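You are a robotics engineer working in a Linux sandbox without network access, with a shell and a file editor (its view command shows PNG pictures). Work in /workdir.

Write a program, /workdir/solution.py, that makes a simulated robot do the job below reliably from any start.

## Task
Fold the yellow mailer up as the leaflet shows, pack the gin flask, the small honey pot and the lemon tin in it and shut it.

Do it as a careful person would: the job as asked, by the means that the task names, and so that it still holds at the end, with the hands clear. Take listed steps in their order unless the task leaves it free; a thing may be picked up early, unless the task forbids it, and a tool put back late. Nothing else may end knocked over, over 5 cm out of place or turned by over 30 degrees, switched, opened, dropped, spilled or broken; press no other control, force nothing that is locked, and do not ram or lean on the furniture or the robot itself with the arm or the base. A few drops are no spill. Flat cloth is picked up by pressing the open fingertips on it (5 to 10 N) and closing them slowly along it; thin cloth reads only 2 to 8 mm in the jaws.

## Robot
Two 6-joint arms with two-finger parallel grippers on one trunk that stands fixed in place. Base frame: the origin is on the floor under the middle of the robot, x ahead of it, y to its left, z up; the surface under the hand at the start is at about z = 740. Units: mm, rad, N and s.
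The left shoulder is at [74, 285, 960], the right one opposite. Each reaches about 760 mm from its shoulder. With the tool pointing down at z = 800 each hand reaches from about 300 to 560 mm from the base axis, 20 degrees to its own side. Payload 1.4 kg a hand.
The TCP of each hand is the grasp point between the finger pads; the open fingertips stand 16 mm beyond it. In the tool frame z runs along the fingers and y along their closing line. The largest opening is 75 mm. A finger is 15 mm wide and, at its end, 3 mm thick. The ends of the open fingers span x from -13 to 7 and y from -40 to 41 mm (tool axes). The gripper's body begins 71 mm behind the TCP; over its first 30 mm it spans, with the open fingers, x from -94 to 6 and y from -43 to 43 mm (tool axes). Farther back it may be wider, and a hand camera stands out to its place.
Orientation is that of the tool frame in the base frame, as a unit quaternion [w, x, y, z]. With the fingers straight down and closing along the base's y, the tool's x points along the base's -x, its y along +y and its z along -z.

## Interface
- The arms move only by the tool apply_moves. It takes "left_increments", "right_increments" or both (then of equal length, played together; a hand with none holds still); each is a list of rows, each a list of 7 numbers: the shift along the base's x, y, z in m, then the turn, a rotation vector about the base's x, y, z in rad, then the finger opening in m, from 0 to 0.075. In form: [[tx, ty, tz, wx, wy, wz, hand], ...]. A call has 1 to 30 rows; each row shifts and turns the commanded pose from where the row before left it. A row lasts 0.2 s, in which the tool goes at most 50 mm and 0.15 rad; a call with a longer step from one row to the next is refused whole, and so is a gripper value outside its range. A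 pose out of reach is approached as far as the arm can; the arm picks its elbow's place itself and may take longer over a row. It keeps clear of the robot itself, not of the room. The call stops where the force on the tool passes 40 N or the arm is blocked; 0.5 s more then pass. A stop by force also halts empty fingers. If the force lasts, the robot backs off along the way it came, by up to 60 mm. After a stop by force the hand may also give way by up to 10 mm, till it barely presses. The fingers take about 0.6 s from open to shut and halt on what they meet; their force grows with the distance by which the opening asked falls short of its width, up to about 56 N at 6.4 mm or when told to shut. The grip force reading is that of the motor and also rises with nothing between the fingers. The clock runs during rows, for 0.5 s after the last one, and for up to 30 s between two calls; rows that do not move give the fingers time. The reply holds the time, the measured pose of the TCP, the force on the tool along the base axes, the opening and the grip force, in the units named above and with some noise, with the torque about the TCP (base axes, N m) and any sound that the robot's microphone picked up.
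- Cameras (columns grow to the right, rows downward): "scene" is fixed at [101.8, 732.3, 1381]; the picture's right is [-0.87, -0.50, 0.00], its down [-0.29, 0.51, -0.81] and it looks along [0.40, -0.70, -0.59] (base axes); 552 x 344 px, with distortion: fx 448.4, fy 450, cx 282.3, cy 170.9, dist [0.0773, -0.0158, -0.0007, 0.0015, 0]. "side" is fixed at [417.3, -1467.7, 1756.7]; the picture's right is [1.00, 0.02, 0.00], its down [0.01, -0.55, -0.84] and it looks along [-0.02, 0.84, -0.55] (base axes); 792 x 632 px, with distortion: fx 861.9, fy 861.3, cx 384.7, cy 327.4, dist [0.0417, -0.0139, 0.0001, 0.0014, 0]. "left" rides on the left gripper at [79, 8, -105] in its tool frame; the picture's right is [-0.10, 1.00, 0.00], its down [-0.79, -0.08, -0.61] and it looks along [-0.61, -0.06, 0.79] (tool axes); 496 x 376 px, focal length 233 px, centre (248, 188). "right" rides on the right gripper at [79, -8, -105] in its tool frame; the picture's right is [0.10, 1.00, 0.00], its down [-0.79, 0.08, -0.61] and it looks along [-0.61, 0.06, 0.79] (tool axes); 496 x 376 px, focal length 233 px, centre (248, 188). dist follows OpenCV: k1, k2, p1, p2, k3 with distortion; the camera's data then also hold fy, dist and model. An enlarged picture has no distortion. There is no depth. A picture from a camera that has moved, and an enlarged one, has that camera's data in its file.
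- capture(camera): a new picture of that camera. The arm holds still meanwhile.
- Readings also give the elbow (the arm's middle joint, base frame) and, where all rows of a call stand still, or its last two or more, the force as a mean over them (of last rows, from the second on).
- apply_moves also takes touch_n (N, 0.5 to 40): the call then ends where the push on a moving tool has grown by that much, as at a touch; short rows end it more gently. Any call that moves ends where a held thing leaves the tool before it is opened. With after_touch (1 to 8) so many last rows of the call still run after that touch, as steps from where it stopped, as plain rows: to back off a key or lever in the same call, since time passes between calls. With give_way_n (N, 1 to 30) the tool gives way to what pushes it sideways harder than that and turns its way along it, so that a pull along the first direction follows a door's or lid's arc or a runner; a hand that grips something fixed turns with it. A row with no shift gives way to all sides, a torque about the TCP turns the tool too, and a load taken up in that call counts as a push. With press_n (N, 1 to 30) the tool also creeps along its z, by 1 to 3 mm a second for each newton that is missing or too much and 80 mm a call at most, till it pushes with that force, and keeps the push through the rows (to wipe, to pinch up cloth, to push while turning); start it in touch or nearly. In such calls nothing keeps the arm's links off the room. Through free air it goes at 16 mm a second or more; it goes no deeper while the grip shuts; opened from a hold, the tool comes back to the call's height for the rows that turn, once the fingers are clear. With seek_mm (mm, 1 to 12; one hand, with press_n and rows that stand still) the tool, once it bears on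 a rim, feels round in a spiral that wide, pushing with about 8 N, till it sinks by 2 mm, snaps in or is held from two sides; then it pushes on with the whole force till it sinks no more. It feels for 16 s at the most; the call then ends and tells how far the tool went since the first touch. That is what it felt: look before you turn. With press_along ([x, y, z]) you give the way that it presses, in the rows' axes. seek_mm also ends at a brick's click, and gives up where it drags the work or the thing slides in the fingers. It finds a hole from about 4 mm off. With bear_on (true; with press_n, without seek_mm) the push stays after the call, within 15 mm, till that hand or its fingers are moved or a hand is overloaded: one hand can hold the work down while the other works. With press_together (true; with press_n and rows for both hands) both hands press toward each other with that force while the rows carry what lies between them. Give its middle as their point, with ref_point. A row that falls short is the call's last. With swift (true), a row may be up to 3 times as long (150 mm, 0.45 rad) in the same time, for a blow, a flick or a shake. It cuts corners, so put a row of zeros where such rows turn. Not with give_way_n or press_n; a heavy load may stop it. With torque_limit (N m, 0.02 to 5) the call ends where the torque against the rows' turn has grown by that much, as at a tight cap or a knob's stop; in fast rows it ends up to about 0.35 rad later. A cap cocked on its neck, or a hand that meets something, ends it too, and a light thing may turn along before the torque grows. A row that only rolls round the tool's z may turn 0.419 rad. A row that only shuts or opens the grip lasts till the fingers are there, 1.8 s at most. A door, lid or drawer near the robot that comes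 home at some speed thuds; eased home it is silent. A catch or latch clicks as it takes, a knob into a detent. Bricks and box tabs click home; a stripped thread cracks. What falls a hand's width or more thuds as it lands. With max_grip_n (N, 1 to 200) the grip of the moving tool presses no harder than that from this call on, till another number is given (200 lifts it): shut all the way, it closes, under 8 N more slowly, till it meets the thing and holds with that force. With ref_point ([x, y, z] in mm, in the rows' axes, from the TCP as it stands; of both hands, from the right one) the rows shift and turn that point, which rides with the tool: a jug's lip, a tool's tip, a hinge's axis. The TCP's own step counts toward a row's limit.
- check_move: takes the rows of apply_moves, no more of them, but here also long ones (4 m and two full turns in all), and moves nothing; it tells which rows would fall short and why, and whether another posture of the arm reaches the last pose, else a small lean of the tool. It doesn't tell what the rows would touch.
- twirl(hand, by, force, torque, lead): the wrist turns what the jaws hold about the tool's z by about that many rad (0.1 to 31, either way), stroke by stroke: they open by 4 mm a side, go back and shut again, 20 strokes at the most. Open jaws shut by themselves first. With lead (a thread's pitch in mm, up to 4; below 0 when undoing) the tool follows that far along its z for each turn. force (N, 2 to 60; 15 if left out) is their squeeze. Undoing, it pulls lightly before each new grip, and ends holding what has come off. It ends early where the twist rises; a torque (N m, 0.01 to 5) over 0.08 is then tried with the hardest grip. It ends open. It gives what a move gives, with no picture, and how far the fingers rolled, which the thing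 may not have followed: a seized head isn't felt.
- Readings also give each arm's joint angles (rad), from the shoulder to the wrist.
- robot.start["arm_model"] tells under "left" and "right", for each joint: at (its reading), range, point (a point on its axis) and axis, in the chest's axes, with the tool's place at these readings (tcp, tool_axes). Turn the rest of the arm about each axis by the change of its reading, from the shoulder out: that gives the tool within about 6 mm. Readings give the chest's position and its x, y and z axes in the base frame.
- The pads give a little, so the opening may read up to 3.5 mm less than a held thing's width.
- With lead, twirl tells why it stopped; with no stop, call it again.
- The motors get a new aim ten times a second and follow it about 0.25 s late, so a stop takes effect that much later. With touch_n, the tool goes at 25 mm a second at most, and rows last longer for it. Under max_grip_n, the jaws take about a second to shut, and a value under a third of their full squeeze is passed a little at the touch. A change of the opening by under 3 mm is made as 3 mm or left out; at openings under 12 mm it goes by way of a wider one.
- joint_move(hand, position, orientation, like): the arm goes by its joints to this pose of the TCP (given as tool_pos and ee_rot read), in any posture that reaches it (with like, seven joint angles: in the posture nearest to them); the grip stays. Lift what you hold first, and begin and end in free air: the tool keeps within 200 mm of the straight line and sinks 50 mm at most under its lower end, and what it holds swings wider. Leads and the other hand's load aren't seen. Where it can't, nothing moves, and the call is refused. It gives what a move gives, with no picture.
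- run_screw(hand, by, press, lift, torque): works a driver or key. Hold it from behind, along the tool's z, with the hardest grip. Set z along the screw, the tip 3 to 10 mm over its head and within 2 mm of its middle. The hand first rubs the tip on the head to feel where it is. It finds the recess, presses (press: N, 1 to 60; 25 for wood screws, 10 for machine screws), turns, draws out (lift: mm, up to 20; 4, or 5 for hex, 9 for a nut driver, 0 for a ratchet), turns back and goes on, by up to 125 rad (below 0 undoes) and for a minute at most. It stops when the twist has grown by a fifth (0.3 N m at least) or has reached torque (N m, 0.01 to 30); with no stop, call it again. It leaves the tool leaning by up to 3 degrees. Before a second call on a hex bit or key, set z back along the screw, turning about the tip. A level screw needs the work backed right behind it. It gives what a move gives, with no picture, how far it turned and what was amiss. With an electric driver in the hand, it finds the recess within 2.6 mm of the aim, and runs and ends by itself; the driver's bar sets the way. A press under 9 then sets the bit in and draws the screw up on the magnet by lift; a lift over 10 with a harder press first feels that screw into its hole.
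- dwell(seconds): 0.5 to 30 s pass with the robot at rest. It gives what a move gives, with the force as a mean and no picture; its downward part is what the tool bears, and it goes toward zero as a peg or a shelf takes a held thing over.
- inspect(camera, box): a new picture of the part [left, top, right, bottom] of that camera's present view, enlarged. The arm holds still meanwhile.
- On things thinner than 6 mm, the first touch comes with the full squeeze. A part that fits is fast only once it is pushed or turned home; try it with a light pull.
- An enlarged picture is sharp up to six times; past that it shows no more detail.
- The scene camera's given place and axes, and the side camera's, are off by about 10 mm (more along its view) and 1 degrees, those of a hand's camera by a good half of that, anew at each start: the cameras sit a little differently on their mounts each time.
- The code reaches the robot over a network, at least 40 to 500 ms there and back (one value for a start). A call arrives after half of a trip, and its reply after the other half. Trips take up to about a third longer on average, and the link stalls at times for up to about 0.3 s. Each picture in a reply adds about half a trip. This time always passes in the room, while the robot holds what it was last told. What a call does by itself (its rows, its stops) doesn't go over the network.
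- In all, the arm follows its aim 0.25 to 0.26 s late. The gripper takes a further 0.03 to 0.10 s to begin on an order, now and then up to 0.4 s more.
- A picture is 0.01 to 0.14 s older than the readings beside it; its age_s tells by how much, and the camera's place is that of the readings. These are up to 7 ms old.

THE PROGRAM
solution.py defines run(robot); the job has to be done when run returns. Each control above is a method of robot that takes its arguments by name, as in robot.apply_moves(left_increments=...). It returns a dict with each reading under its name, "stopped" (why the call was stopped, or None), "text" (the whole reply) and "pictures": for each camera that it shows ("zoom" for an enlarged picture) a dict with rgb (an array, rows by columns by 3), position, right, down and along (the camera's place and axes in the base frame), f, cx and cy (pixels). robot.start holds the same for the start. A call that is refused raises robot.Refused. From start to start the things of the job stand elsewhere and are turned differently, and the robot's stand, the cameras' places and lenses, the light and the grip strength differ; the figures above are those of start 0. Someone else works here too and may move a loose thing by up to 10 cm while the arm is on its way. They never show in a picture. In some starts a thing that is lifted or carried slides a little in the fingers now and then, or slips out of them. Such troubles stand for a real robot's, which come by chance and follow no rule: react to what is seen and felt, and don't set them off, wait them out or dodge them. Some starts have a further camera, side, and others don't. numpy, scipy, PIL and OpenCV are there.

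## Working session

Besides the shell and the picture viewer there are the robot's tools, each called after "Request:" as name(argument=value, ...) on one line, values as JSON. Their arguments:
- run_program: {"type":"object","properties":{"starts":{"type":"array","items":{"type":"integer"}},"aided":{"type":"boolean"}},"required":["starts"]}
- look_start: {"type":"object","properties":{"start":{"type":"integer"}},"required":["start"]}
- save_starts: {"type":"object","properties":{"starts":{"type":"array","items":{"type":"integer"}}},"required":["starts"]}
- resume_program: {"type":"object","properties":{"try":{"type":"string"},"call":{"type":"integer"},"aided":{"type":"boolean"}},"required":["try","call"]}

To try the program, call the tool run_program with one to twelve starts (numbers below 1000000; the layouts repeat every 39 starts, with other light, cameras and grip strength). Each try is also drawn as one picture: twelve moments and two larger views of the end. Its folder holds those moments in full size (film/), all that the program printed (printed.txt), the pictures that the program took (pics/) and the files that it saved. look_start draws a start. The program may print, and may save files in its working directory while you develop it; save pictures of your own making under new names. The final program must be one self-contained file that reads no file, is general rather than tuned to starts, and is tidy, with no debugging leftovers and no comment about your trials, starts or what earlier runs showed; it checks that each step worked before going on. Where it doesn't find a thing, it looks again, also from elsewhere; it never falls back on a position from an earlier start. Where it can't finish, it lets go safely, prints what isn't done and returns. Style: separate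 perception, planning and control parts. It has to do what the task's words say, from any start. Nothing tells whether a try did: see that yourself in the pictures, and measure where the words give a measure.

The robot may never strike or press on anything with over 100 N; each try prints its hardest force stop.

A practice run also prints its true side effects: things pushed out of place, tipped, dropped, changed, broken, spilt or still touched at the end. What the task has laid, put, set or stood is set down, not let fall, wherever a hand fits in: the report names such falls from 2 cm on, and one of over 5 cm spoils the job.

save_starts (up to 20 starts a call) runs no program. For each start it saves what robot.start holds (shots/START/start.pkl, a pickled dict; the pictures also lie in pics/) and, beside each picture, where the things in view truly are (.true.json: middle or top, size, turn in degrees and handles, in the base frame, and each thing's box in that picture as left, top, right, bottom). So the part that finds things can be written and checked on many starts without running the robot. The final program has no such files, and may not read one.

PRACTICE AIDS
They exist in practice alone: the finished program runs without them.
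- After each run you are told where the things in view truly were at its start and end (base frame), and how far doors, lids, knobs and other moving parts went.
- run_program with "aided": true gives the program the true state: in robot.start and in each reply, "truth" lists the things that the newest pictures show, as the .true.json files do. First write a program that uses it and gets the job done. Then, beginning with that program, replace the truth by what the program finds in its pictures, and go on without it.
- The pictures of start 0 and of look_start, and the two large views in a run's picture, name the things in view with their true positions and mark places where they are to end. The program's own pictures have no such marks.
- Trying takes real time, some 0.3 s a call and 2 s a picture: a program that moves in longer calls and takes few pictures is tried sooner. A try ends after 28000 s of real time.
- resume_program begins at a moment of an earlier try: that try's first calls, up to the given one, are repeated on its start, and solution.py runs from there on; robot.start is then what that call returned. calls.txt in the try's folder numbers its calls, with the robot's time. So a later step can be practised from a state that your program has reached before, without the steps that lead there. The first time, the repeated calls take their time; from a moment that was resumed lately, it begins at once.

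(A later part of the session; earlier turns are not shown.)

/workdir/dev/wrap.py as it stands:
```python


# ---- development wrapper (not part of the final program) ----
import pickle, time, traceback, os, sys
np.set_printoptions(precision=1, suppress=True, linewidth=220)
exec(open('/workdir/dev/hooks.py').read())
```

```bash
cd /workdir; ls; ls src dev; wc -l src/*.py dev/*.py; cat build.sh last.sh
```

```text
build.sh
dev
last.sh
pics
runs
shots
solution.py
src
start0
v
dev:
__pycache__
base.py
cal094.pkl
ctl.py
dry.py
exp.py
hooks.py
lib.py
model.py
off.py
ops.py
plot.py
truth.py
wrap.py

src:
10_geometry.py
20_arm.py
30_mailer.py
40_vision.py
45_find.py
50_plan.py
60_control.py
70_survey.py
   113 src/10_geometry.py
   108 src/20_arm.py
   134 src/30_mailer.py
   378 src/40_vision.py
   142 src/45_find.py
   112 src/50_plan.py
   217 src/60_control.py
    43 src/70_survey.py
    96 dev/base.py
   181 dev/ctl.py
    22 dev/dry.py
    76 dev/exp.py
    27 dev/hooks.py
    32 dev/lib.py
    93 dev/model.py
     7 dev/off.py
   307 dev/ops.py
    11 dev/plot.py
    27 dev/truth.py
     6 dev/wrap.py
  2132 total
#!/bin/bash
cd /workdir; cat src/*.py > solution.py
[ "$1" = final ] || cat dev/wrap.py >> solution.py
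python3 -c "import ast;ast.parse(open('solution.py').read())"
#!/bin/bash
cat $(ls -d /workdir/runs/*|tail -1)/log.txt
```

```bash
cd /workdir; cat src/00*.py src/10_geometry.py src/20_arm.py src/30_mailer.py
```

```text
"""Fold the yellow mailer, pack the gin flask, the honey pot and the lemon tin, and shut it.

The file has five parts: models, perception, planning, control, and the skills that make the job.
Lengths are in mm, forces in N, joint angles in rad and all other angles in degrees.
"""
import copy
import itertools
from dataclasses import dataclass, field, replace

import cv2
import numpy as np
from scipy.spatial.transform import Rotation

# ======================================================================================
# Models: geometry
# ======================================================================================

TABLE = 740.0
X, Y, Z = np.eye(3)
RIGHT, LEFT = 1, -1
NAMES = {RIGHT: 'right', LEFT: 'left'}


class Setback(Exception):
    """A step did not go as planned; the job looks again and carries on from what it finds."""


class Infeasible(Setback):
    """A move is out of reach or would hit something."""


def vec(*values):
    return np.array(values, float)


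def norm(v):
    return np.linalg.norm(v, axis=-1)


def unit(v):
    v = np.asarray(v, float)
    return v / np.maximum(norm(v), 1e-9)[..., None]


def sin(degrees):
    return np.sin(np.radians(degrees))


def cos(degrees):
    return np.cos(np.radians(degrees))


def bearing(x, y):
    return np.degrees(np.arctan2(y, x))


def wrap(degrees):
    return (degrees + 180) % 360 - 180


def spin(axis, radians):
    """Rotation matrices about a unit axis, one for each angle."""
    x, y, z = axis
    k = np.array([[0, -z, y], [z, 0, -x], [-y, x, 0]], float)
    angle = np.asarray(radians, float)[..., None, None]
    return np.eye(3) + np.sin(angle) * k + (1 - np.cos(angle)) * (k @ k)


def about(axis, degrees):
    return spin(axis, np.radians(degrees))


def rotation_of(vector):
    return spin(unit(vector), norm(vector))


def vector_of(rotation):
    return Rotation.from_matrix(rotation).as_rotvec()


def axes(z, x):
    """The tool orientation with its fingers along z and its camera toward x."""
    z = unit(z)
    x = unit(x - z * (x @ z))
    return np.column_stack([x, np.cross(z, x), z])


def tool(yaw=0, pitch=0, roll=0):
    """Fingers down and camera toward the robot; then rolled left, pitched forward and yawed."""
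    return about(Z, yaw) @ about(Y, -pitch) @ about(X, roll) @ np.diag([-1., 1, -1])


def between(keys, counts):
    """Rows that lead from each key row to the next in so many steps."""
    keys = np.array(keys, float)
    return [a + (b - a) * (i + 1) / n for a, b, n in zip(keys, keys[1:], counts) for i in range(n)]


@dataclass
class Block:
    """An oriented box that stands for something solid."""
    name: str
    centre: np.ndarray
    half: np.ndarray
    turn: np.ndarray = field(default_factory=lambda: np.eye(3))

    def distance(self, points):
        outside = np.abs((points - self.centre) @ self.turn) - self.half
        return norm(np.maximum(outside, 0)) + np.minimum(outside.max(-1), 0)

    def corners(self):
        return np.array(list(itertools.product((-1, 1), repeat=3))) * self.half @ self.turn.T + self.centre


# ======================================================================================
# Models: the robot
# ======================================================================================

TIP = 16.0
OPEN = 75.0
TRUNK = Block('trunk', vec(0, 0, 638), vec(150, 420, 200))


def hull_spheres():
    """Spheres round a hand and forearm: link, finger, x, y, z, radius, and pairs in y."""
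    single = [(0, 0, -44, 0, -116, 30), (0, 0, -44, 0, -151, 31), (0, 0, -44, 0, -186, 32),
              (0, 0, 87, 0, -132, 18), (0, 0, 45, 0, -132, 8), (0, 0, 10, 0, -132, 8),
              (0, 0, -85, 0, -111, 14), (1, 0, 70, 0, -76, 34), (1, 0, 35, 0, -72, 30),
              (1, 0, 65, 0, -45, 32), (1, 0, -4, 0, -3, 47), (2, 0, -45, 0, 20, 45),
              (2, 0, -100, 0, 35, 42), (2, 0, -160, 0, 40, 42)]
    paired = [(0, 1, 0, 1, -5, 5), (0, 1, -3, 2, -15, 7), (0, 1, -8, 3, -26, 11), (0, 1, -12, 5, -51, 15),
              (0, 1, -45, 8, -61, 13), (0, 1, -85, 6, -71, 12), (0, 1, -5, 10, -74, 12),
              (0, 0, -5, 28, -88, 15), (0, 0, -84, 30, -88, 15), (0, 0, -44, 28, -88, 15),
              (1, 0, 9, 8, 0, 42)]
    paired = np.array(paired, float)
    return np.vstack([single, paired, paired * [1, -1, 1, -1, 1, 1]])


HULL = hull_spheres()
RADII = HULL[:, 5]
FINGER = HULL[:, 1] != 0


class Arm:
    """Closed-form kinematics of one arm. Poses are those of the point between the fingertips."""
    JOINTS = [0, 1, 3, 4, 5, 6]
    LOW = vec(-2.583, -1.536, 0.035, -1.536, 0.035, -2.059)
    HIGH = vec(3.019, 2.059, 3.054, 1.536, 3.107, 2.059)
    UPPER, FORE, BEND, WRIST = 264.0, np.hypot(60, 245), np.arctan2(60, 245), 74.0
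    HAND = vec(44, 0, 166.35 + TIP)

    def __init__(self, side):
        self.side = side
        self.name = NAMES[side]
        self.foot = vec(60, -300 * side, 960)
        self.flange = about(X, -90 * side)
        mount = axes(vec(-0.6092, 0.0596 * side, 0.7907), vec(0.0973 * side, 0.9953, 0))
        self.camera = vec(79.3, -7.8 * side, -104 - TIP), mount

    def chain(self, q):
        """Fingertip place and axes, and a point on and the direction of each joint's axis."""
        q = np.asarray(q, float)
        plane = spin(Z, self.side * q[..., 0])
        out, across = plane[..., 0], plane[..., 1]

        def link(length, angle):
            return length * (out * np.sin(angle)[..., None] + Z * np.cos(angle)[..., None])

        shoulder = self.foot + 20 * out
        elbow = shoulder + link(self.UPPER, q[..., 1])
        knuckle = elbow + link(self.FORE, q[..., 1] + q[..., 2] - self.BEND)
        wrist = knuckle + link(self.WRIST, q[..., 1:4].sum(-1))
        head = plane @ spin(Y, q[..., 1:4].sum(-1))
        hand = head @ spin(X, self.side * q[..., 4])
        turn = hand @ spin(Y, q[..., 5]) @ self.flange
        points = np.stack([shoulder - 20 * out, shoulder, elbow, knuckle, wrist, wrist], -2)
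        directions = np.stack([self.side * plane[..., 2], across, across, across,
                               self.side * head[..., 0], hand[..., 1]], -2)
        return wrist + turn @ self.HAND, turn, points, directions

    def pose(self, q):
        return self.chain(q)[:2]

    def solve(self, place, turn):
        """Joint angles for these poses, and how far (rad) the worst joint is inside its range."""
        wrist = place - turn @ self.HAND - self.foot
        heading = np.arctan2(wrist[..., 1], wrist[..., 0])
        m = spin(Z, -heading) @ turn @ self.flange.T
        pitch = np.arctan2(self.side * m[..., 0, 1], self.side * m[..., 2, 1])
        roll = np.arctan2(self.side * m[..., 1, 0], -self.side * m[..., 1, 2])
        out = norm(wrist[..., :2]) - 20 - self.WRIST * np.sin(pitch)
        up = wrist[..., 2] - self.WRIST * np.cos(pitch)
        stretch = (out ** 2 + up ** 2 - self.UPPER ** 2 - self.FORE ** 2) / (2 * self.UPPER * self.FORE)
        bend = np.arccos(np.clip(stretch, -1, 1))
        lean = np.arctan2(out, up) - np.arctan2(self.FORE * np.sin(bend), self.UPPER + self.FORE * np.cos(bend))
        nod = (pitch - lean - bend - self.BEND + np.pi) % (2 * np.pi) - np.pi
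        q = np.stack([self.side * heading, lean, bend + self.BEND, nod,
                      np.arccos(np.clip(m[..., 1, 1], -1, 1)), roll], -1)
        room = np.minimum(q - self.LOW, self.HIGH - q).min(-1)
        return q, np.minimum(np.minimum(room, 3 * (0.99 - stretch)), np.sin(q[..., 4]) - 0.15)

    def levers(self, q, point=None):
        """How each joint moves a point of the hand (by default the fingertips), in mm per rad."""
        place, _, points, directions = self.chain(q)
        return np.cross(directions, (place if point is None else point)[..., None, :] - points)

    def spheres(self, q, width):
        """Centres of the hull spheres."""
        place, turn, points, directions = self.chain(q)
        across = directions[..., 3, :]
        links = [(place, turn)]
        for along in (-self.side * directions[..., 4, :], unit(points[..., 3, :] - points[..., 2, :])):
            links.append((points[..., 3, :], np.stack([along, across, np.cross(along, across)], -1)))
        local = HULL[:, 2:5] + np.asarray(width, float)[..., None, None] / 2 * HULL[:, 1:2] * Y
        link = HULL[:, 0].astype(int)
        origins, turns = np.stack([a for a, _ in links], -2), np.stack([b for _, b in links], -3)
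        return origins[..., link, :] + (turns[..., link, :, :] @ local[..., None])[..., 0]


ARMS = {side: Arm(side) for side in NAMES}


# ======================================================================================
# Models: the mailer and the things that go in it
# ======================================================================================

CARD = 3.0
ENDS = {RIGHT: 'R', LEFT: 'L'}


def mailer_panels():
    """Each panel of the flat blank: parent, point and axis of its crease, and outline.

    The mailer's frame lies in the middle of its base, x toward the right wall, y toward the lid.
    """
    def whole(half):
        return half + [(-x, y) for x, y in half[::-1]]

    ear = [(90, 57.4), (136, 57.4), (139, 60.8), (139, 93), (114.5, 108), (90, 109.3)]
    wing = [(82, 114), (92, 117), (102.5, 125.3), (129.6, 158.3), (129.6, 192.7), (82, 209.6)]
    tuck = [(76.6, 216.7), (76.6, 249), (75, 256.5), (70.7, 263), (64.2, 267.3), (56.6, 268.8)]
    panels = {
        'base': (None, (0, 0), (1, 0), whole([(93.3, -54), (93.3, 54)])),
        'front': ('base', (0, -54), (-1, 0), whole([(90, -54), (90, -111.2), (10.5, -111.2), (7.4, -103.8), (1, -100.7)])),
        'back': ('base', (0, 54), (1, 0), whole([(90, 54), (90, 112)])),
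        'lid': ('back', (0, 112), (1, 0), whole([(82, 112), (82, 216.7)])),
        'tuck': ('lid', (0, 216.7), (1, 0), whole(tuck))}
    for side, end in ENDS.items():
        for name, parent, crease, outline in (
                ('front ear', 'front', 90, [(x, -y) for x, y in ear]),
                ('back ear', 'back', 90, ear),
                ('outer', 'base', 93.3, [(93.3, -55.2), (151.3, -55.2), (151.3, 55.2), (93.3, 55.2)]),
                ('top', 'outer' + end, 151.3, [(151.3, -51.2), (158.2, -51), (158.2, 51), (151.3, 51.2)]),
                ('inner', 'top' + end, 158.2, [(158.2, -51), (213, -48.3), (213, 48.3), (158.2, 51)]),
                ('wing', 'lid', 82, wing)):
            panels[name + end] = (parent, (side * crease, 0), (0, -side), [(side * x, y) for x, y in outline])
    return {name: (parent, vec(*point, 0), vec(*axis, 0), np.array([(x, y, 0.) for x, y in outline]))
            for name, (parent, point, axis, outline) in panels.items()}


PANELS = mailer_panels()
CREASES = list(PANELS)[1:]


def lineage(name):
    """The panel and all that it hangs on, down to the base."""
    return [] if name == 'base' else [name] + lineage(PANELS[name][0])


def folded(name, angles):
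    """Axes and origin, in the mailer's frame, of a panel's flat coordinates at these crease angles."""
    parent, point, axis, _ = PANELS[name]
    if parent is None:
        return np.eye(3), np.zeros(3)
    turn, origin = folded(parent, angles)
    fold = about(axis, angles.get(name, 0))
    return turn @ fold, origin + turn @ (point - fold @ point)


@dataclass
class Mailer:
    """Where the mailer lies and how far each crease is folded."""
    x: float
    y: float
    yaw: float
    angles: dict = field(default_factory=lambda: dict.fromkeys(CREASES, 0.))

    @property
    def centre(self):
        return vec(self.x, self.y, TABLE + CARD / 2)

    @property
    def turn(self):
        return about(Z, self.yaw)

    def at(self, x, y, yaw):
        return Mailer(x, y, yaw, dict(self.angles))

    def bent(self, angles):
        return Mailer(self.x, self.y, self.yaw, {**self.angles, **angles})

    def local(self, points):
        return (points - self.centre) @ self.turn

    def frames(self):
        """Axes and origin of every panel's flat coordinates in the base frame."""
        frames = {'base': (self.turn, self.centre)}
        for name in CREASES:
            parent, point, axis, _ = PANELS[name]
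            turn, origin = frames[parent]
            fold = about(axis, self.angles[name])
            frames[name] = turn @ fold, origin + turn @ (point - fold @ point)
        return frames

    def outlines(self):
        return [PANELS[name][3] @ turn.T + origin for name, (turn, origin) in self.frames().items()]

    def blocks(self):
        blocks = []
        for name, (turn, origin) in self.frames().items():
            low, high = PANELS[name][3].min(0), PANELS[name][3].max(0)
            blocks.append(Block(name, origin + turn @ (low + high) / 2, (high - low + CARD * Z) / 2, turn))
        return blocks


SIZES = {'flask': vec(108, 54, 23), 'pot': vec(41, 41, 33), 'tin': vec(52, 52, 19)}


@dataclass
class Thing:
    """One of the things to pack, by the middle of its foot; the flask's cap points along its yaw."""
    name: str
    x: float
    y: float
    yaw: float = 0.
    floor: float = TABLE

    @property
    def foot(self):
        return vec(self.x, self.y, self.floor)

    @property
    def size(self):
        return SIZES[self.name]

    def block(self):
        return Block(self.name, self.foot + self.size[2] / 2 * Z, self.size / 2, about(Z, self.yaw))


def leaflet_block(x, y, yaw, width=420):
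    """The leaning leaflet and its prop, by the corner on the counter at the robot's right."""
    turn = about(Z, yaw) @ about(Y, 36)
    half = vec(70, width / 2, 165)
    return Block('leaflet', vec(x, y, TABLE) + turn @ half, half, turn)
cat: 'src/00*.py': No such file or directory
```

```bash
cd /workdir; cat src/40_vision.py
```

```text
# ======================================================================================
# Perception: cameras and their calibration
# ======================================================================================

class Calibration:
    """How an arm truly stands against its readings.

    The values are six joint offsets, the sag of four joints under the arm's weight, the shift
    in y and z and the two tilts of the arm's foot, and the shift and turn of the camera's seat.
    """
    USUAL = vec(*[0] * 6, 0.0009, 0.0013, 0.007, 0.013, 0, 0, 0, -0.015, *[0] * 6)
    SPREAD = vec(*[0.04] * 6, 0.0004, 0.0006, 0.0015, 0.003, 2.5, 1, 0.006, 0.005, 5, 5, 5, *[0.008] * 3)
    PLAY = vec(2.5, 0.9, 0.1, 0.2, 0.8, 0.4) / 1000

    def __init__(self, arm):
        self.arm = arm
        self.value = self.USUAL.copy()
        self.information = np.diag(self.SPREAD ** -2)

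    def shapes(self, q):
        """The joint offsets that each value but the seat's amounts to in this posture."""
        place, turn, points, directions = self.arm.chain(q)
        weights = ((12, place - turn @ vec(44, 0, 120), 5), (8, points[..., 4, :], 4),
                   (8, points[..., 3, :], 3), (10, points[..., 2, :], 2))
        torque = sum(-weight / 1000 * np.cross(directions, where[..., None, :] - points)[..., 2] * (np.arange(6) < borne)
                     for weight, where, borne in weights)
        plain = np.broadcast_to(np.eye(6), (*torque.shape, 6))
        joints = np.concatenate([np.cross(directions, self.arm.foot - points) / 200, directions], -1)
        foot = np.diag(vec(1 / 200, 1 / 200, 1 / 200, 1, 1, 1))[:, 1:5]
        foot = np.linalg.solve(joints @ np.swapaxes(joints, -1, -2) + 1e-5 * plain, joints @ foot)
        return np.concatenate([plain, (plain * torque[..., None])[..., 1:5], foot], -1)

    def offsets(self, q):
        return self.shapes(q) @ self.value[:-6]

    def seat(self):
        """The camera's place and axes in the hand's frame."""
        place, turn = self.arm.camera
        return place + self.value[-6:-3], rotation_of(self.value[-3:]) @ turn


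def sample(image, pixels, outside=0):
    pixels = np.atleast_2d(pixels).astype('f4')
    flat = pixels.reshape(-1, pixels.shape[-2], 2)
    values = cv2.remap(image, flat[..., 0], flat[..., 1], cv2.INTER_LINEAR, borderValue=outside)
    return values.reshape(*pixels.shape[:-1], *image.shape[2:])


def fill(mask, pixels):
    cv2.fillPoly(mask, [np.round(np.clip(pixels, -3e4, 3e4) * 8).astype('i4')], 1, cv2.LINE_8, 3)


class View:
    """A hand camera's picture, with where it was taken and which of its pixels show the robot."""

    def __init__(self, picture, calibration, slack, width, other_arm):
        self.calibration, self.width = calibration, width
        self.focal, self.middle = picture['f'], vec(picture['cx'], picture['cy']) - 0.5
        place, mount = calibration.arm.camera
        turn = axes(picture['along'], np.asarray(picture['right'])) @ mount.T
        self.q = calibration.arm.solve(picture['position'] - turn @ place, turn)[0] - calibration.PLAY * slack
        self.nudge = np.zeros(6)
        self.aim()
        self.rgb = cv2.GaussianBlur(picture['rgb'].astype('f4'), (0, 0), 0.7)
        red, green, blue = self.rgb.transpose(2, 0, 1)
        self.light = (red + green) / 2
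        self.tint = np.minimum(red, 1.15 * green) - blue
        self.yellow = self.tint / (np.maximum(red, green) + 12)
        self.other_arm = other_arm
        self.mask()

    def aim(self):
        """Work out the camera's true pose, and how it moves with each calibration value."""
        calibration = self.calibration
        shapes = calibration.shapes(self.q)
        self.tip, self.hand, points, directions = calibration.arm.chain(self.q + shapes @ calibration.value[:-6])
        place, turn = calibration.seat()
        self.place = self.tip + self.hand @ place + self.nudge[:3]
        self.turn = rotation_of(self.nudge[3:]) @ self.hand @ turn
        joints = np.hstack([np.cross(directions, self.place - points), directions]).T
        self.twists = np.hstack([joints @ shapes, np.kron(np.eye(2), self.hand)])

    def mask(self):
        """Mark the pixels in which the robot's own hands and arms hide the scene."""
        blind = np.zeros(self.light.shape, 'u1')
        half = self.width / 2
        fingers = [[(7, s * half, 1), (-8, s * half, 1), (7, s * (half + 3), 1), (7, s * (half + 28), -78),
                    (-64, s * half, -76), (-95, s * half, -88), (-95, s * (half + 28), -88)] for s in (1, -1)]
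        body = [(x, s * max(half + 28, 58), z) for s in (1, -1) for x, z in ((8, -75), (-95, -88), (8, -125), (-95, -125))]
        for part in fingers + [body]:
            pixels = self.project(self.tip + np.array(part) @ self.hand.T)
            fill(blind, cv2.convexHull(pixels.astype('f4'))[:, 0])
        if self.place[0] < TRUNK.half[0] + 10:
            blind |= self.silhouette([TRUNK.corners()[[1, 3, 7, 5]]])
        centres, radii = self.other_arm
        for pixel, depth, radius in zip(self.project(centres), self.depth(centres), radii):
            if depth > 0.7 * radius and norm(pixel - self.middle) < 900:
                slant = 1 + (norm(pixel - self.middle) / self.focal) ** 2 / 2
                cv2.circle(blind, pixel.astype(int).tolist(), int(self.focal * (radius + 7) / depth * slant), 1, -1)
        self.seen = 1 - cv2.dilate(blind, np.ones((7, 7), 'u1')).astype('f4')
        self.evidence = np.clip((self.yellow - 0.3) * 8, -1, 1) * self.seen

    def depth(self, points):
        return (points - self.place) @ self.turn[:, 2]

    def project(self, points):
        local = (points - self.place) @ self.turn
        return self.middle + self.focal * local[..., :2] / np.maximum(local[..., 2:], 1)

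    def lift(self, pixels, height):
        """The points at this height that these pixels show."""
        flat = (np.asarray(pixels, float) - self.middle) / self.focal
        rays = flat @ self.turn[:, :2].T + self.turn[:, 2]
        return self.place + rays * (height - self.place[2]) / np.minimum(rays[..., 2:], -0.05)

    def silhouette(self, polygons):
        """The pixels that these polygons cover."""
        mask = np.zeros(self.light.shape, 'u1')
        for polygon in polygons:
            depth = self.depth(polygon) - 12
            if depth.min() < 0:
                kept = []
                for a, b, da, db in zip(polygon, np.roll(polygon, -1, 0), depth, np.roll(depth, -1)):
                    kept += [a] * int(da >= 0) + ([a + (b - a) * da / (da - db)] if da * db < 0 else [])
                polygon = np.array(kept)
            if len(polygon) > 2:
                fill(mask, self.project(polygon))
        return mask

    def edge_frames(self, points, tangents, outward):
        """Pixels of edge points, their outward normals, and pixels moved along these per mm in space."""
        pixels = self.project(points)
        normals = unit((self.project(points + 0.1 * tangents) - pixels)[:, ::-1] * [1, -1])
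        normals *= np.sign(((self.project(points + outward) - pixels) * normals).sum(1))[:, None]
        inward = ((pixels - self.middle) * normals).sum(1, keepdims=True)
        gradients = np.hstack([self.focal * normals, -inward]) @ self.turn.T
        return pixels, normals, gradients / np.maximum(self.depth(points), 1)[:, None]

    def steps(self, pixels, normals, reach, finger=False):
        """How far along each normal the yellow card (or a dark finger) ends; nan where it doesn't."""
        offsets = np.arange(-np.ceil(reach.max()) - 3, np.ceil(reach.max()) + 3.1, 0.5)
        line = pixels[:, None] + offsets[:, None] * normals[:, None]
        if finger:
            light = sample(self.light, line)
            inside, outside = light[:, :-12], light[:, 12:]
            strength = (light[:, 8:-4] - light[:, 4:-8]) / 60 * ((outside > 1.35 * inside + 10) & (inside < 110))
        else:
            tint, yellow, seen = (sample(image, line) for image in (self.tint, self.yellow, self.seen))
            valid = (yellow[:, :-12] > 0.33) & (yellow[:, 12:] < 0.27) & (seen[:, :-12] + seen[:, 12:] > 1.9)
            strength = (tint[:, 4:-8] - tint[:, 8:-4]) / np.maximum(tint[:, :-12], 12) * valid
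        offsets = offsets[6:-6]
        ratio = offsets / reach[:, None]
        best = np.argmax(np.minimum(strength, 1.2) * np.exp(-0.4 * ratio ** 2) * (np.abs(ratio) <= 1), 1)
        best = np.clip(best, 1, len(offsets) - 2)
        before, peak, after = (strength[np.arange(len(best)), best + k] for k in (-1, 0, 1))
        fine = np.clip(0.5 * (before - after) / np.minimum(before - 2 * peak + after, -1e-6), -1, 1)
        return np.where((peak > 0.22) & (np.abs(offsets[best]) <= reach), offsets[best] + 0.5 * fine, np.nan)


# ======================================================================================
# Perception: fitting the mailer to pictures
# ======================================================================================

def panel_samples():
    """Points along the outlines of all panels: panel number, place, tangent, outward direction."""
    rows = []
    for number, (_, _, _, outline) in enumerate(PANELS.values()):
        sense = np.sign(cv2.contourArea(outline[:, :2].astype('f4'), True))
        for a, b in zip(outline, np.roll(outline, -1, 0)):
            length, tangent = norm(b - a), unit(b - a)
            if length > 6:
                for s in np.linspace(2.5, length - 2.5, max(1, int(length / 5))):
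                    rows.append([number, *(a + s * tangent), *tangent, *(sense * np.cross(tangent, Z))])
    rows = np.array(rows)
    return rows[:, 0].astype(int), rows[:, 1:4], rows[:, 4:7], rows[:, 7:]


def finger_samples(width):
    """Points along the outlines of the fingers as their camera sees them, in the hand's frame."""
    depths, steps = np.arange(2, 45, 1.5), np.arange(1, 49, 2.)
    back = np.interp(depths, [1, 8, 15, 22, 30, 38, 46], [2.4, 3.6, 4.9, 6, 8.3, 11.8, 15.2])
    slope = np.interp(steps, [0, 8, 20, 35, 50], [-6.5, -14.3, -23, -32.6, -42.4])
    lines = []
    for s in (1, -1):
        lines += [(np.column_stack([6 + 0 * depths, s * (width / 2 + back), -depths]), s * Y),
                  (np.column_stack([slope, s * (width / 2 + 0 * steps), -steps]), -s * Y),
                  (np.array([(6, s * (width / 2 + y), 0) for y in (0.9, 1, 1.2, 1.3)]), Z)]
    return (np.vstack([line for line, _ in lines]), np.vstack([unit(np.gradient(line, axis=0)) for line, _ in lines]),
            np.vstack([np.tile(out, (len(line), 1)) for line, out in lines]))


OUTLINE = panel_samples()
POSE = ('x', 'y', 'yaw')


class Fit:
    """Fits the mailer's pose and creases, and if asked the calibrations, to outlines in pictures.

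    doubt gives for 'x', 'y', 'yaw' and any crease how far it may be off; the rest stays as it is.
    """
    WOBBLE = vec(0.5, 0.5, 0.5, 0.0016, 0.0016, 0.0016)
    SHRINK = (1, 0.8, 0.6, 0.45, 0.3, 0.2, 0.12, 0.06, 0.03, 0, 0)

    def __init__(self, mailer, doubt, views, learn=False, wobble=1., first=0):
        self.mailer, self.views, self.names = copy.deepcopy(mailer), views, list(doubt)
        self.kinds = [False] * (mailer is not None) + [True] * learn
        self.learners = list({view.calibration: 0 for view in views}) if learn else []
        priors = [np.diag(vec(*doubt.values()) ** -2)] + [c.information for c in self.learners]
        priors += [np.diag((wobble * self.WOBBLE) ** -2)] * len(views)
        ends = np.cumsum([len(prior) for prior in priors])
        self.slices = [slice(end - len(prior), end) for end, prior in zip(ends, priors)]
        self.prior = np.zeros((ends[-1], ends[-1]))
        for part, prior in zip(self.slices, priors):
            self.prior[part, part] = prior
        self.change = np.zeros(ends[-1])
        for part, view in zip(self.slices[-len(views):], views):
            self.change[part] = view.nudge
        self.covariance = self.vague = np.linalg.inv(self.prior)
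        self.found = self.expected = 0
        for shrink in self.SHRINK[first:]:
            self.improve(shrink)
        self.doubt = dict(zip(self.names, np.sqrt(np.diag(self.covariance))))
        self.quality = self.found / max(self.expected, 20)

    def teach(self):
        """Hand the certainty that was gained on to the calibrations."""
        for calibration, part in zip(self.learners, self.slices[1:]):
            calibration.information = np.linalg.inv(self.covariance[part, part])

    def card_edges(self, view, frames):
        """The mailer's outer outline in a view, and how it moves with each unknown."""
        number, flat, tangents, outward = OUTLINE
        turns, origins = (np.array([frame[k] for frame in frames.values()])[number] for k in (0, 1))
        points, tangents, outward = (np.einsum('nij,nj->ni', turns, v) for v in (flat, tangents, outward))
        points += origins
        points += CARD / 2 * turns[..., 2] * np.sign(((view.place - points) * turns[..., 2]).sum(1))[:, None]
        pixels, normals, gradients = view.edge_frames(points, tangents, outward)
        covered = view.silhouette(self.mailer.outlines()).astype('f4')
        margin = 2.5 + CARD * view.focal / np.maximum(view.depth(points), 30)[:, None] * vec(0.7, 1.5)
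        clear = sample(covered, pixels[:, None] + margin[..., None] * normals[:, None]).max(1) < 0.3
        keep = clear & (view.depth(points) > 30) & (sample(view.seen, pixels) > 0.9)
        points, gradients, number = points[keep], gradients[keep], number[keep]
        jacobian = np.zeros((len(points), len(self.change)))
        for column, name in enumerate(self.names):
            if name in ('x', 'y'):
                jacobian[:, column] = gradients[:, POSE.index(name)]
                continue
            if name == 'yaw':
                pivot, axis, moved = self.mailer.centre, Z, 1
            else:
                (turn, origin), (_, point, axis, _) = frames[name], PANELS[name]
                pivot, axis = origin + turn @ point, turn @ axis
                moved = np.array([name in lineage(panel) for panel in PANELS])[number]
            jacobian[:, column] = np.radians(np.cross(points - pivot, gradients) @ axis) * moved
        camera = -np.hstack([gradients, np.cross(points - view.place, gradients)])
        jacobian[:, self.slices[self.views.index(view) - len(self.views)]] = camera
        if self.learners:
            jacobian[:, self.slices[1 + self.learners.index(view.calibration)]] = camera @ view.twists
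        return pixels[keep], normals[keep], jacobian, 0.35 + 0.45 * norm(gradients)

    def finger_edges(self, view):
        """The outline of the view's own fingers, which moves only with the camera's seat."""
        points, tangents, outward = (v @ view.hand.T for v in finger_samples(view.width))
        points = view.place + (points + view.tip + view.nudge[:3] - view.place) @ rotation_of(view.nudge[3:]).T
        pixels, normals, gradients = view.edge_frames(points, tangents, outward)
        jacobian = np.zeros((len(points), len(self.change)))
        end = self.slices[1 + self.learners.index(view.calibration)].stop
        jacobian[:, end - 6:end] = -np.hstack([gradients, np.cross(points - view.place, gradients)]) @ view.twists[:, -6:]
        return pixels, normals, jacobian, np.full(len(points), 0.9)

    def improve(self, shrink):
        frames, rows = self.mailer and self.mailer.frames(), []
        self.found = self.expected = 0
        for view in self.views:
            for finger in self.kinds:
                pixels, normals, jacobian, noise = self.finger_edges(view) if finger else self.card_edges(view, frames)
                if not len(pixels):
                    continue
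                spread = np.sqrt(((jacobian @ self.vague) * jacobian).sum(1))
                reach = np.minimum(2.2 * spread, 45) * shrink + 2 + 2 * noise
                offsets = view.steps(pixels, normals, reach, finger)
                good = np.isfinite(offsets)
                rows.append((jacobian[good], offsets[good], np.maximum(noise, reach / 4)[good]))
                if not finger:
                    self.found += (np.abs(offsets[good]) < 1 + 2 * noise[good]).sum()
                    self.expected += len(pixels)
        if not rows:
            return
        jacobian, offsets, noise = (np.concatenate(part) for part in zip(*rows))
        step = np.zeros(len(self.change))
        for softness in (4, 2, 1.5, 1.5):
            weights = 1 / (1 + ((offsets - jacobian @ step) / (softness * noise)) ** 2) / (3 * noise ** 2)
            self.covariance = np.linalg.inv(jacobian.T @ (jacobian * weights[:, None]) + self.prior)
            step = self.covariance @ (jacobian.T @ (weights * offsets) - self.prior @ self.change)
        self.apply(step)

    def apply(self, step):
        self.change += step
        for name, amount in zip(self.names, step):
            if name in POSE:
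                setattr(self.mailer, name, getattr(self.mailer, name) + amount)
            else:
                self.mailer.angles[name] += amount
        for calibration, part in zip(self.learners, self.slices[1:]):
            calibration.value = calibration.value + step[part]
        for view, part in zip(self.views, self.slices[-len(self.views):]):
            view.nudge = view.nudge + step[part]
            view.aim()


def scores(points, weights, poses, views, blur):
    """For each pose (x, y, yaw) of some points: how well their weights match the yellow in the views."""
    turns = about(Z, poses[:, 2])[:, :2, :2]
    flat = np.einsum('hij,pj->hpi', turns, points[:, :2]) + poses[:, None, :2]
    placed = np.dstack([flat, np.broadcast_to(points[:, 2], flat.shape[:2])]).astype('f4')
    return sum(sample(cv2.GaussianBlur(view.evidence, (0, 0), blur), view.project(placed)) @ weights for view in views)


def best_pose(points, weights, views, middle, span):
    """The pose within middle +- span at which the points match the views best, and its score."""
    random = np.random.default_rng(0)
    count = int(np.clip(np.prod(span / (9, 9, 5)), 150, 5000))
    poses = middle + span * random.uniform(-1, 1, (count, 3))
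    spacing = 2 * span / count ** (1 / 3)
    for blur, kept in ((7, 30), (5, 20), (3, 10), (2, 6), (1, 3), (1, 1)):
        score = scores(points, weights, poses, views, blur)
        order = np.argsort(-score)[:kept]
        best, spacing = poses[order], spacing * 0.55
        poses = np.vstack([best, (best + spacing * random.normal(size=(max(count // 5, 90) // kept, kept, 3))).reshape(-1, 3)])
    return best[0], score[order[0]]


def search_mailer(mailer, views, span):
    """Where, within so many mm and degrees of its last pose, the mailer covers the most yellow."""
    points = []
    for name, (turn, origin) in mailer.at(0, 0, 0).frames().items():
        outline = PANELS[name][3]
        cells = itertools.product(*(np.arange(a + 6, b, 22) for a, b in zip(outline.min(0)[:2], outline.max(0)[:2])))
        polygon = outline[:, :2].astype('f4')
        points += [origin + turn @ vec(*cell, 0) for cell in cells if cv2.pointPolygonTest(polygon, cell, False) > 0]
    pose, score = best_pose(np.array(points), np.full(len(points), 1 / len(points)), views,
                            vec(mailer.x, mailer.y, mailer.yaw), vec(*span))
    return mailer.at(*pose), score


def register(view, mailer):
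    """Shift one view's camera until it sees the flat blank where it is; tells how well that went."""
    view.nudge = np.zeros(6)
    view.aim()
    seen, _ = search_mailer(mailer, [view], (55, 55, 10))
    turn = about(Z, mailer.yaw - seen.yaw)
    view.nudge = np.r_[mailer.centre + turn @ (view.place - seen.centre) - view.place, vector_of(turn)]
    view.aim()
    fit = Fit(mailer, {}, [view], wobble=24)
    return fit.quality if fit.found > 50 else 0


def calibrate(mailer, views):
    """Calibrate both arms on the flat blank; gives the blank's pose, or None if too few views fit it."""
    Fit(None, {}, views[:4], learn=True)
    for view in views:
        view.aim()
        view.mask()
    good = [view for view in views if register(view, mailer) > 0.55]
    for strict in (False, True):
        if min(sum(view.calibration.arm is arm for view in good) for arm in ARMS.values()) < 4:
            return None
        fit = Fit(mailer, dict(x=30, y=30, yaw=5), good, learn=True, first=7)
        mailer = fit.mailer
        if not strict:
            good = [view for view in good if norm(view.nudge / Fit.WOBBLE) < 8]
    fit.teach()
    for view in views:
        view.nudge *= view in good
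        view.aim()
    return mailer
```

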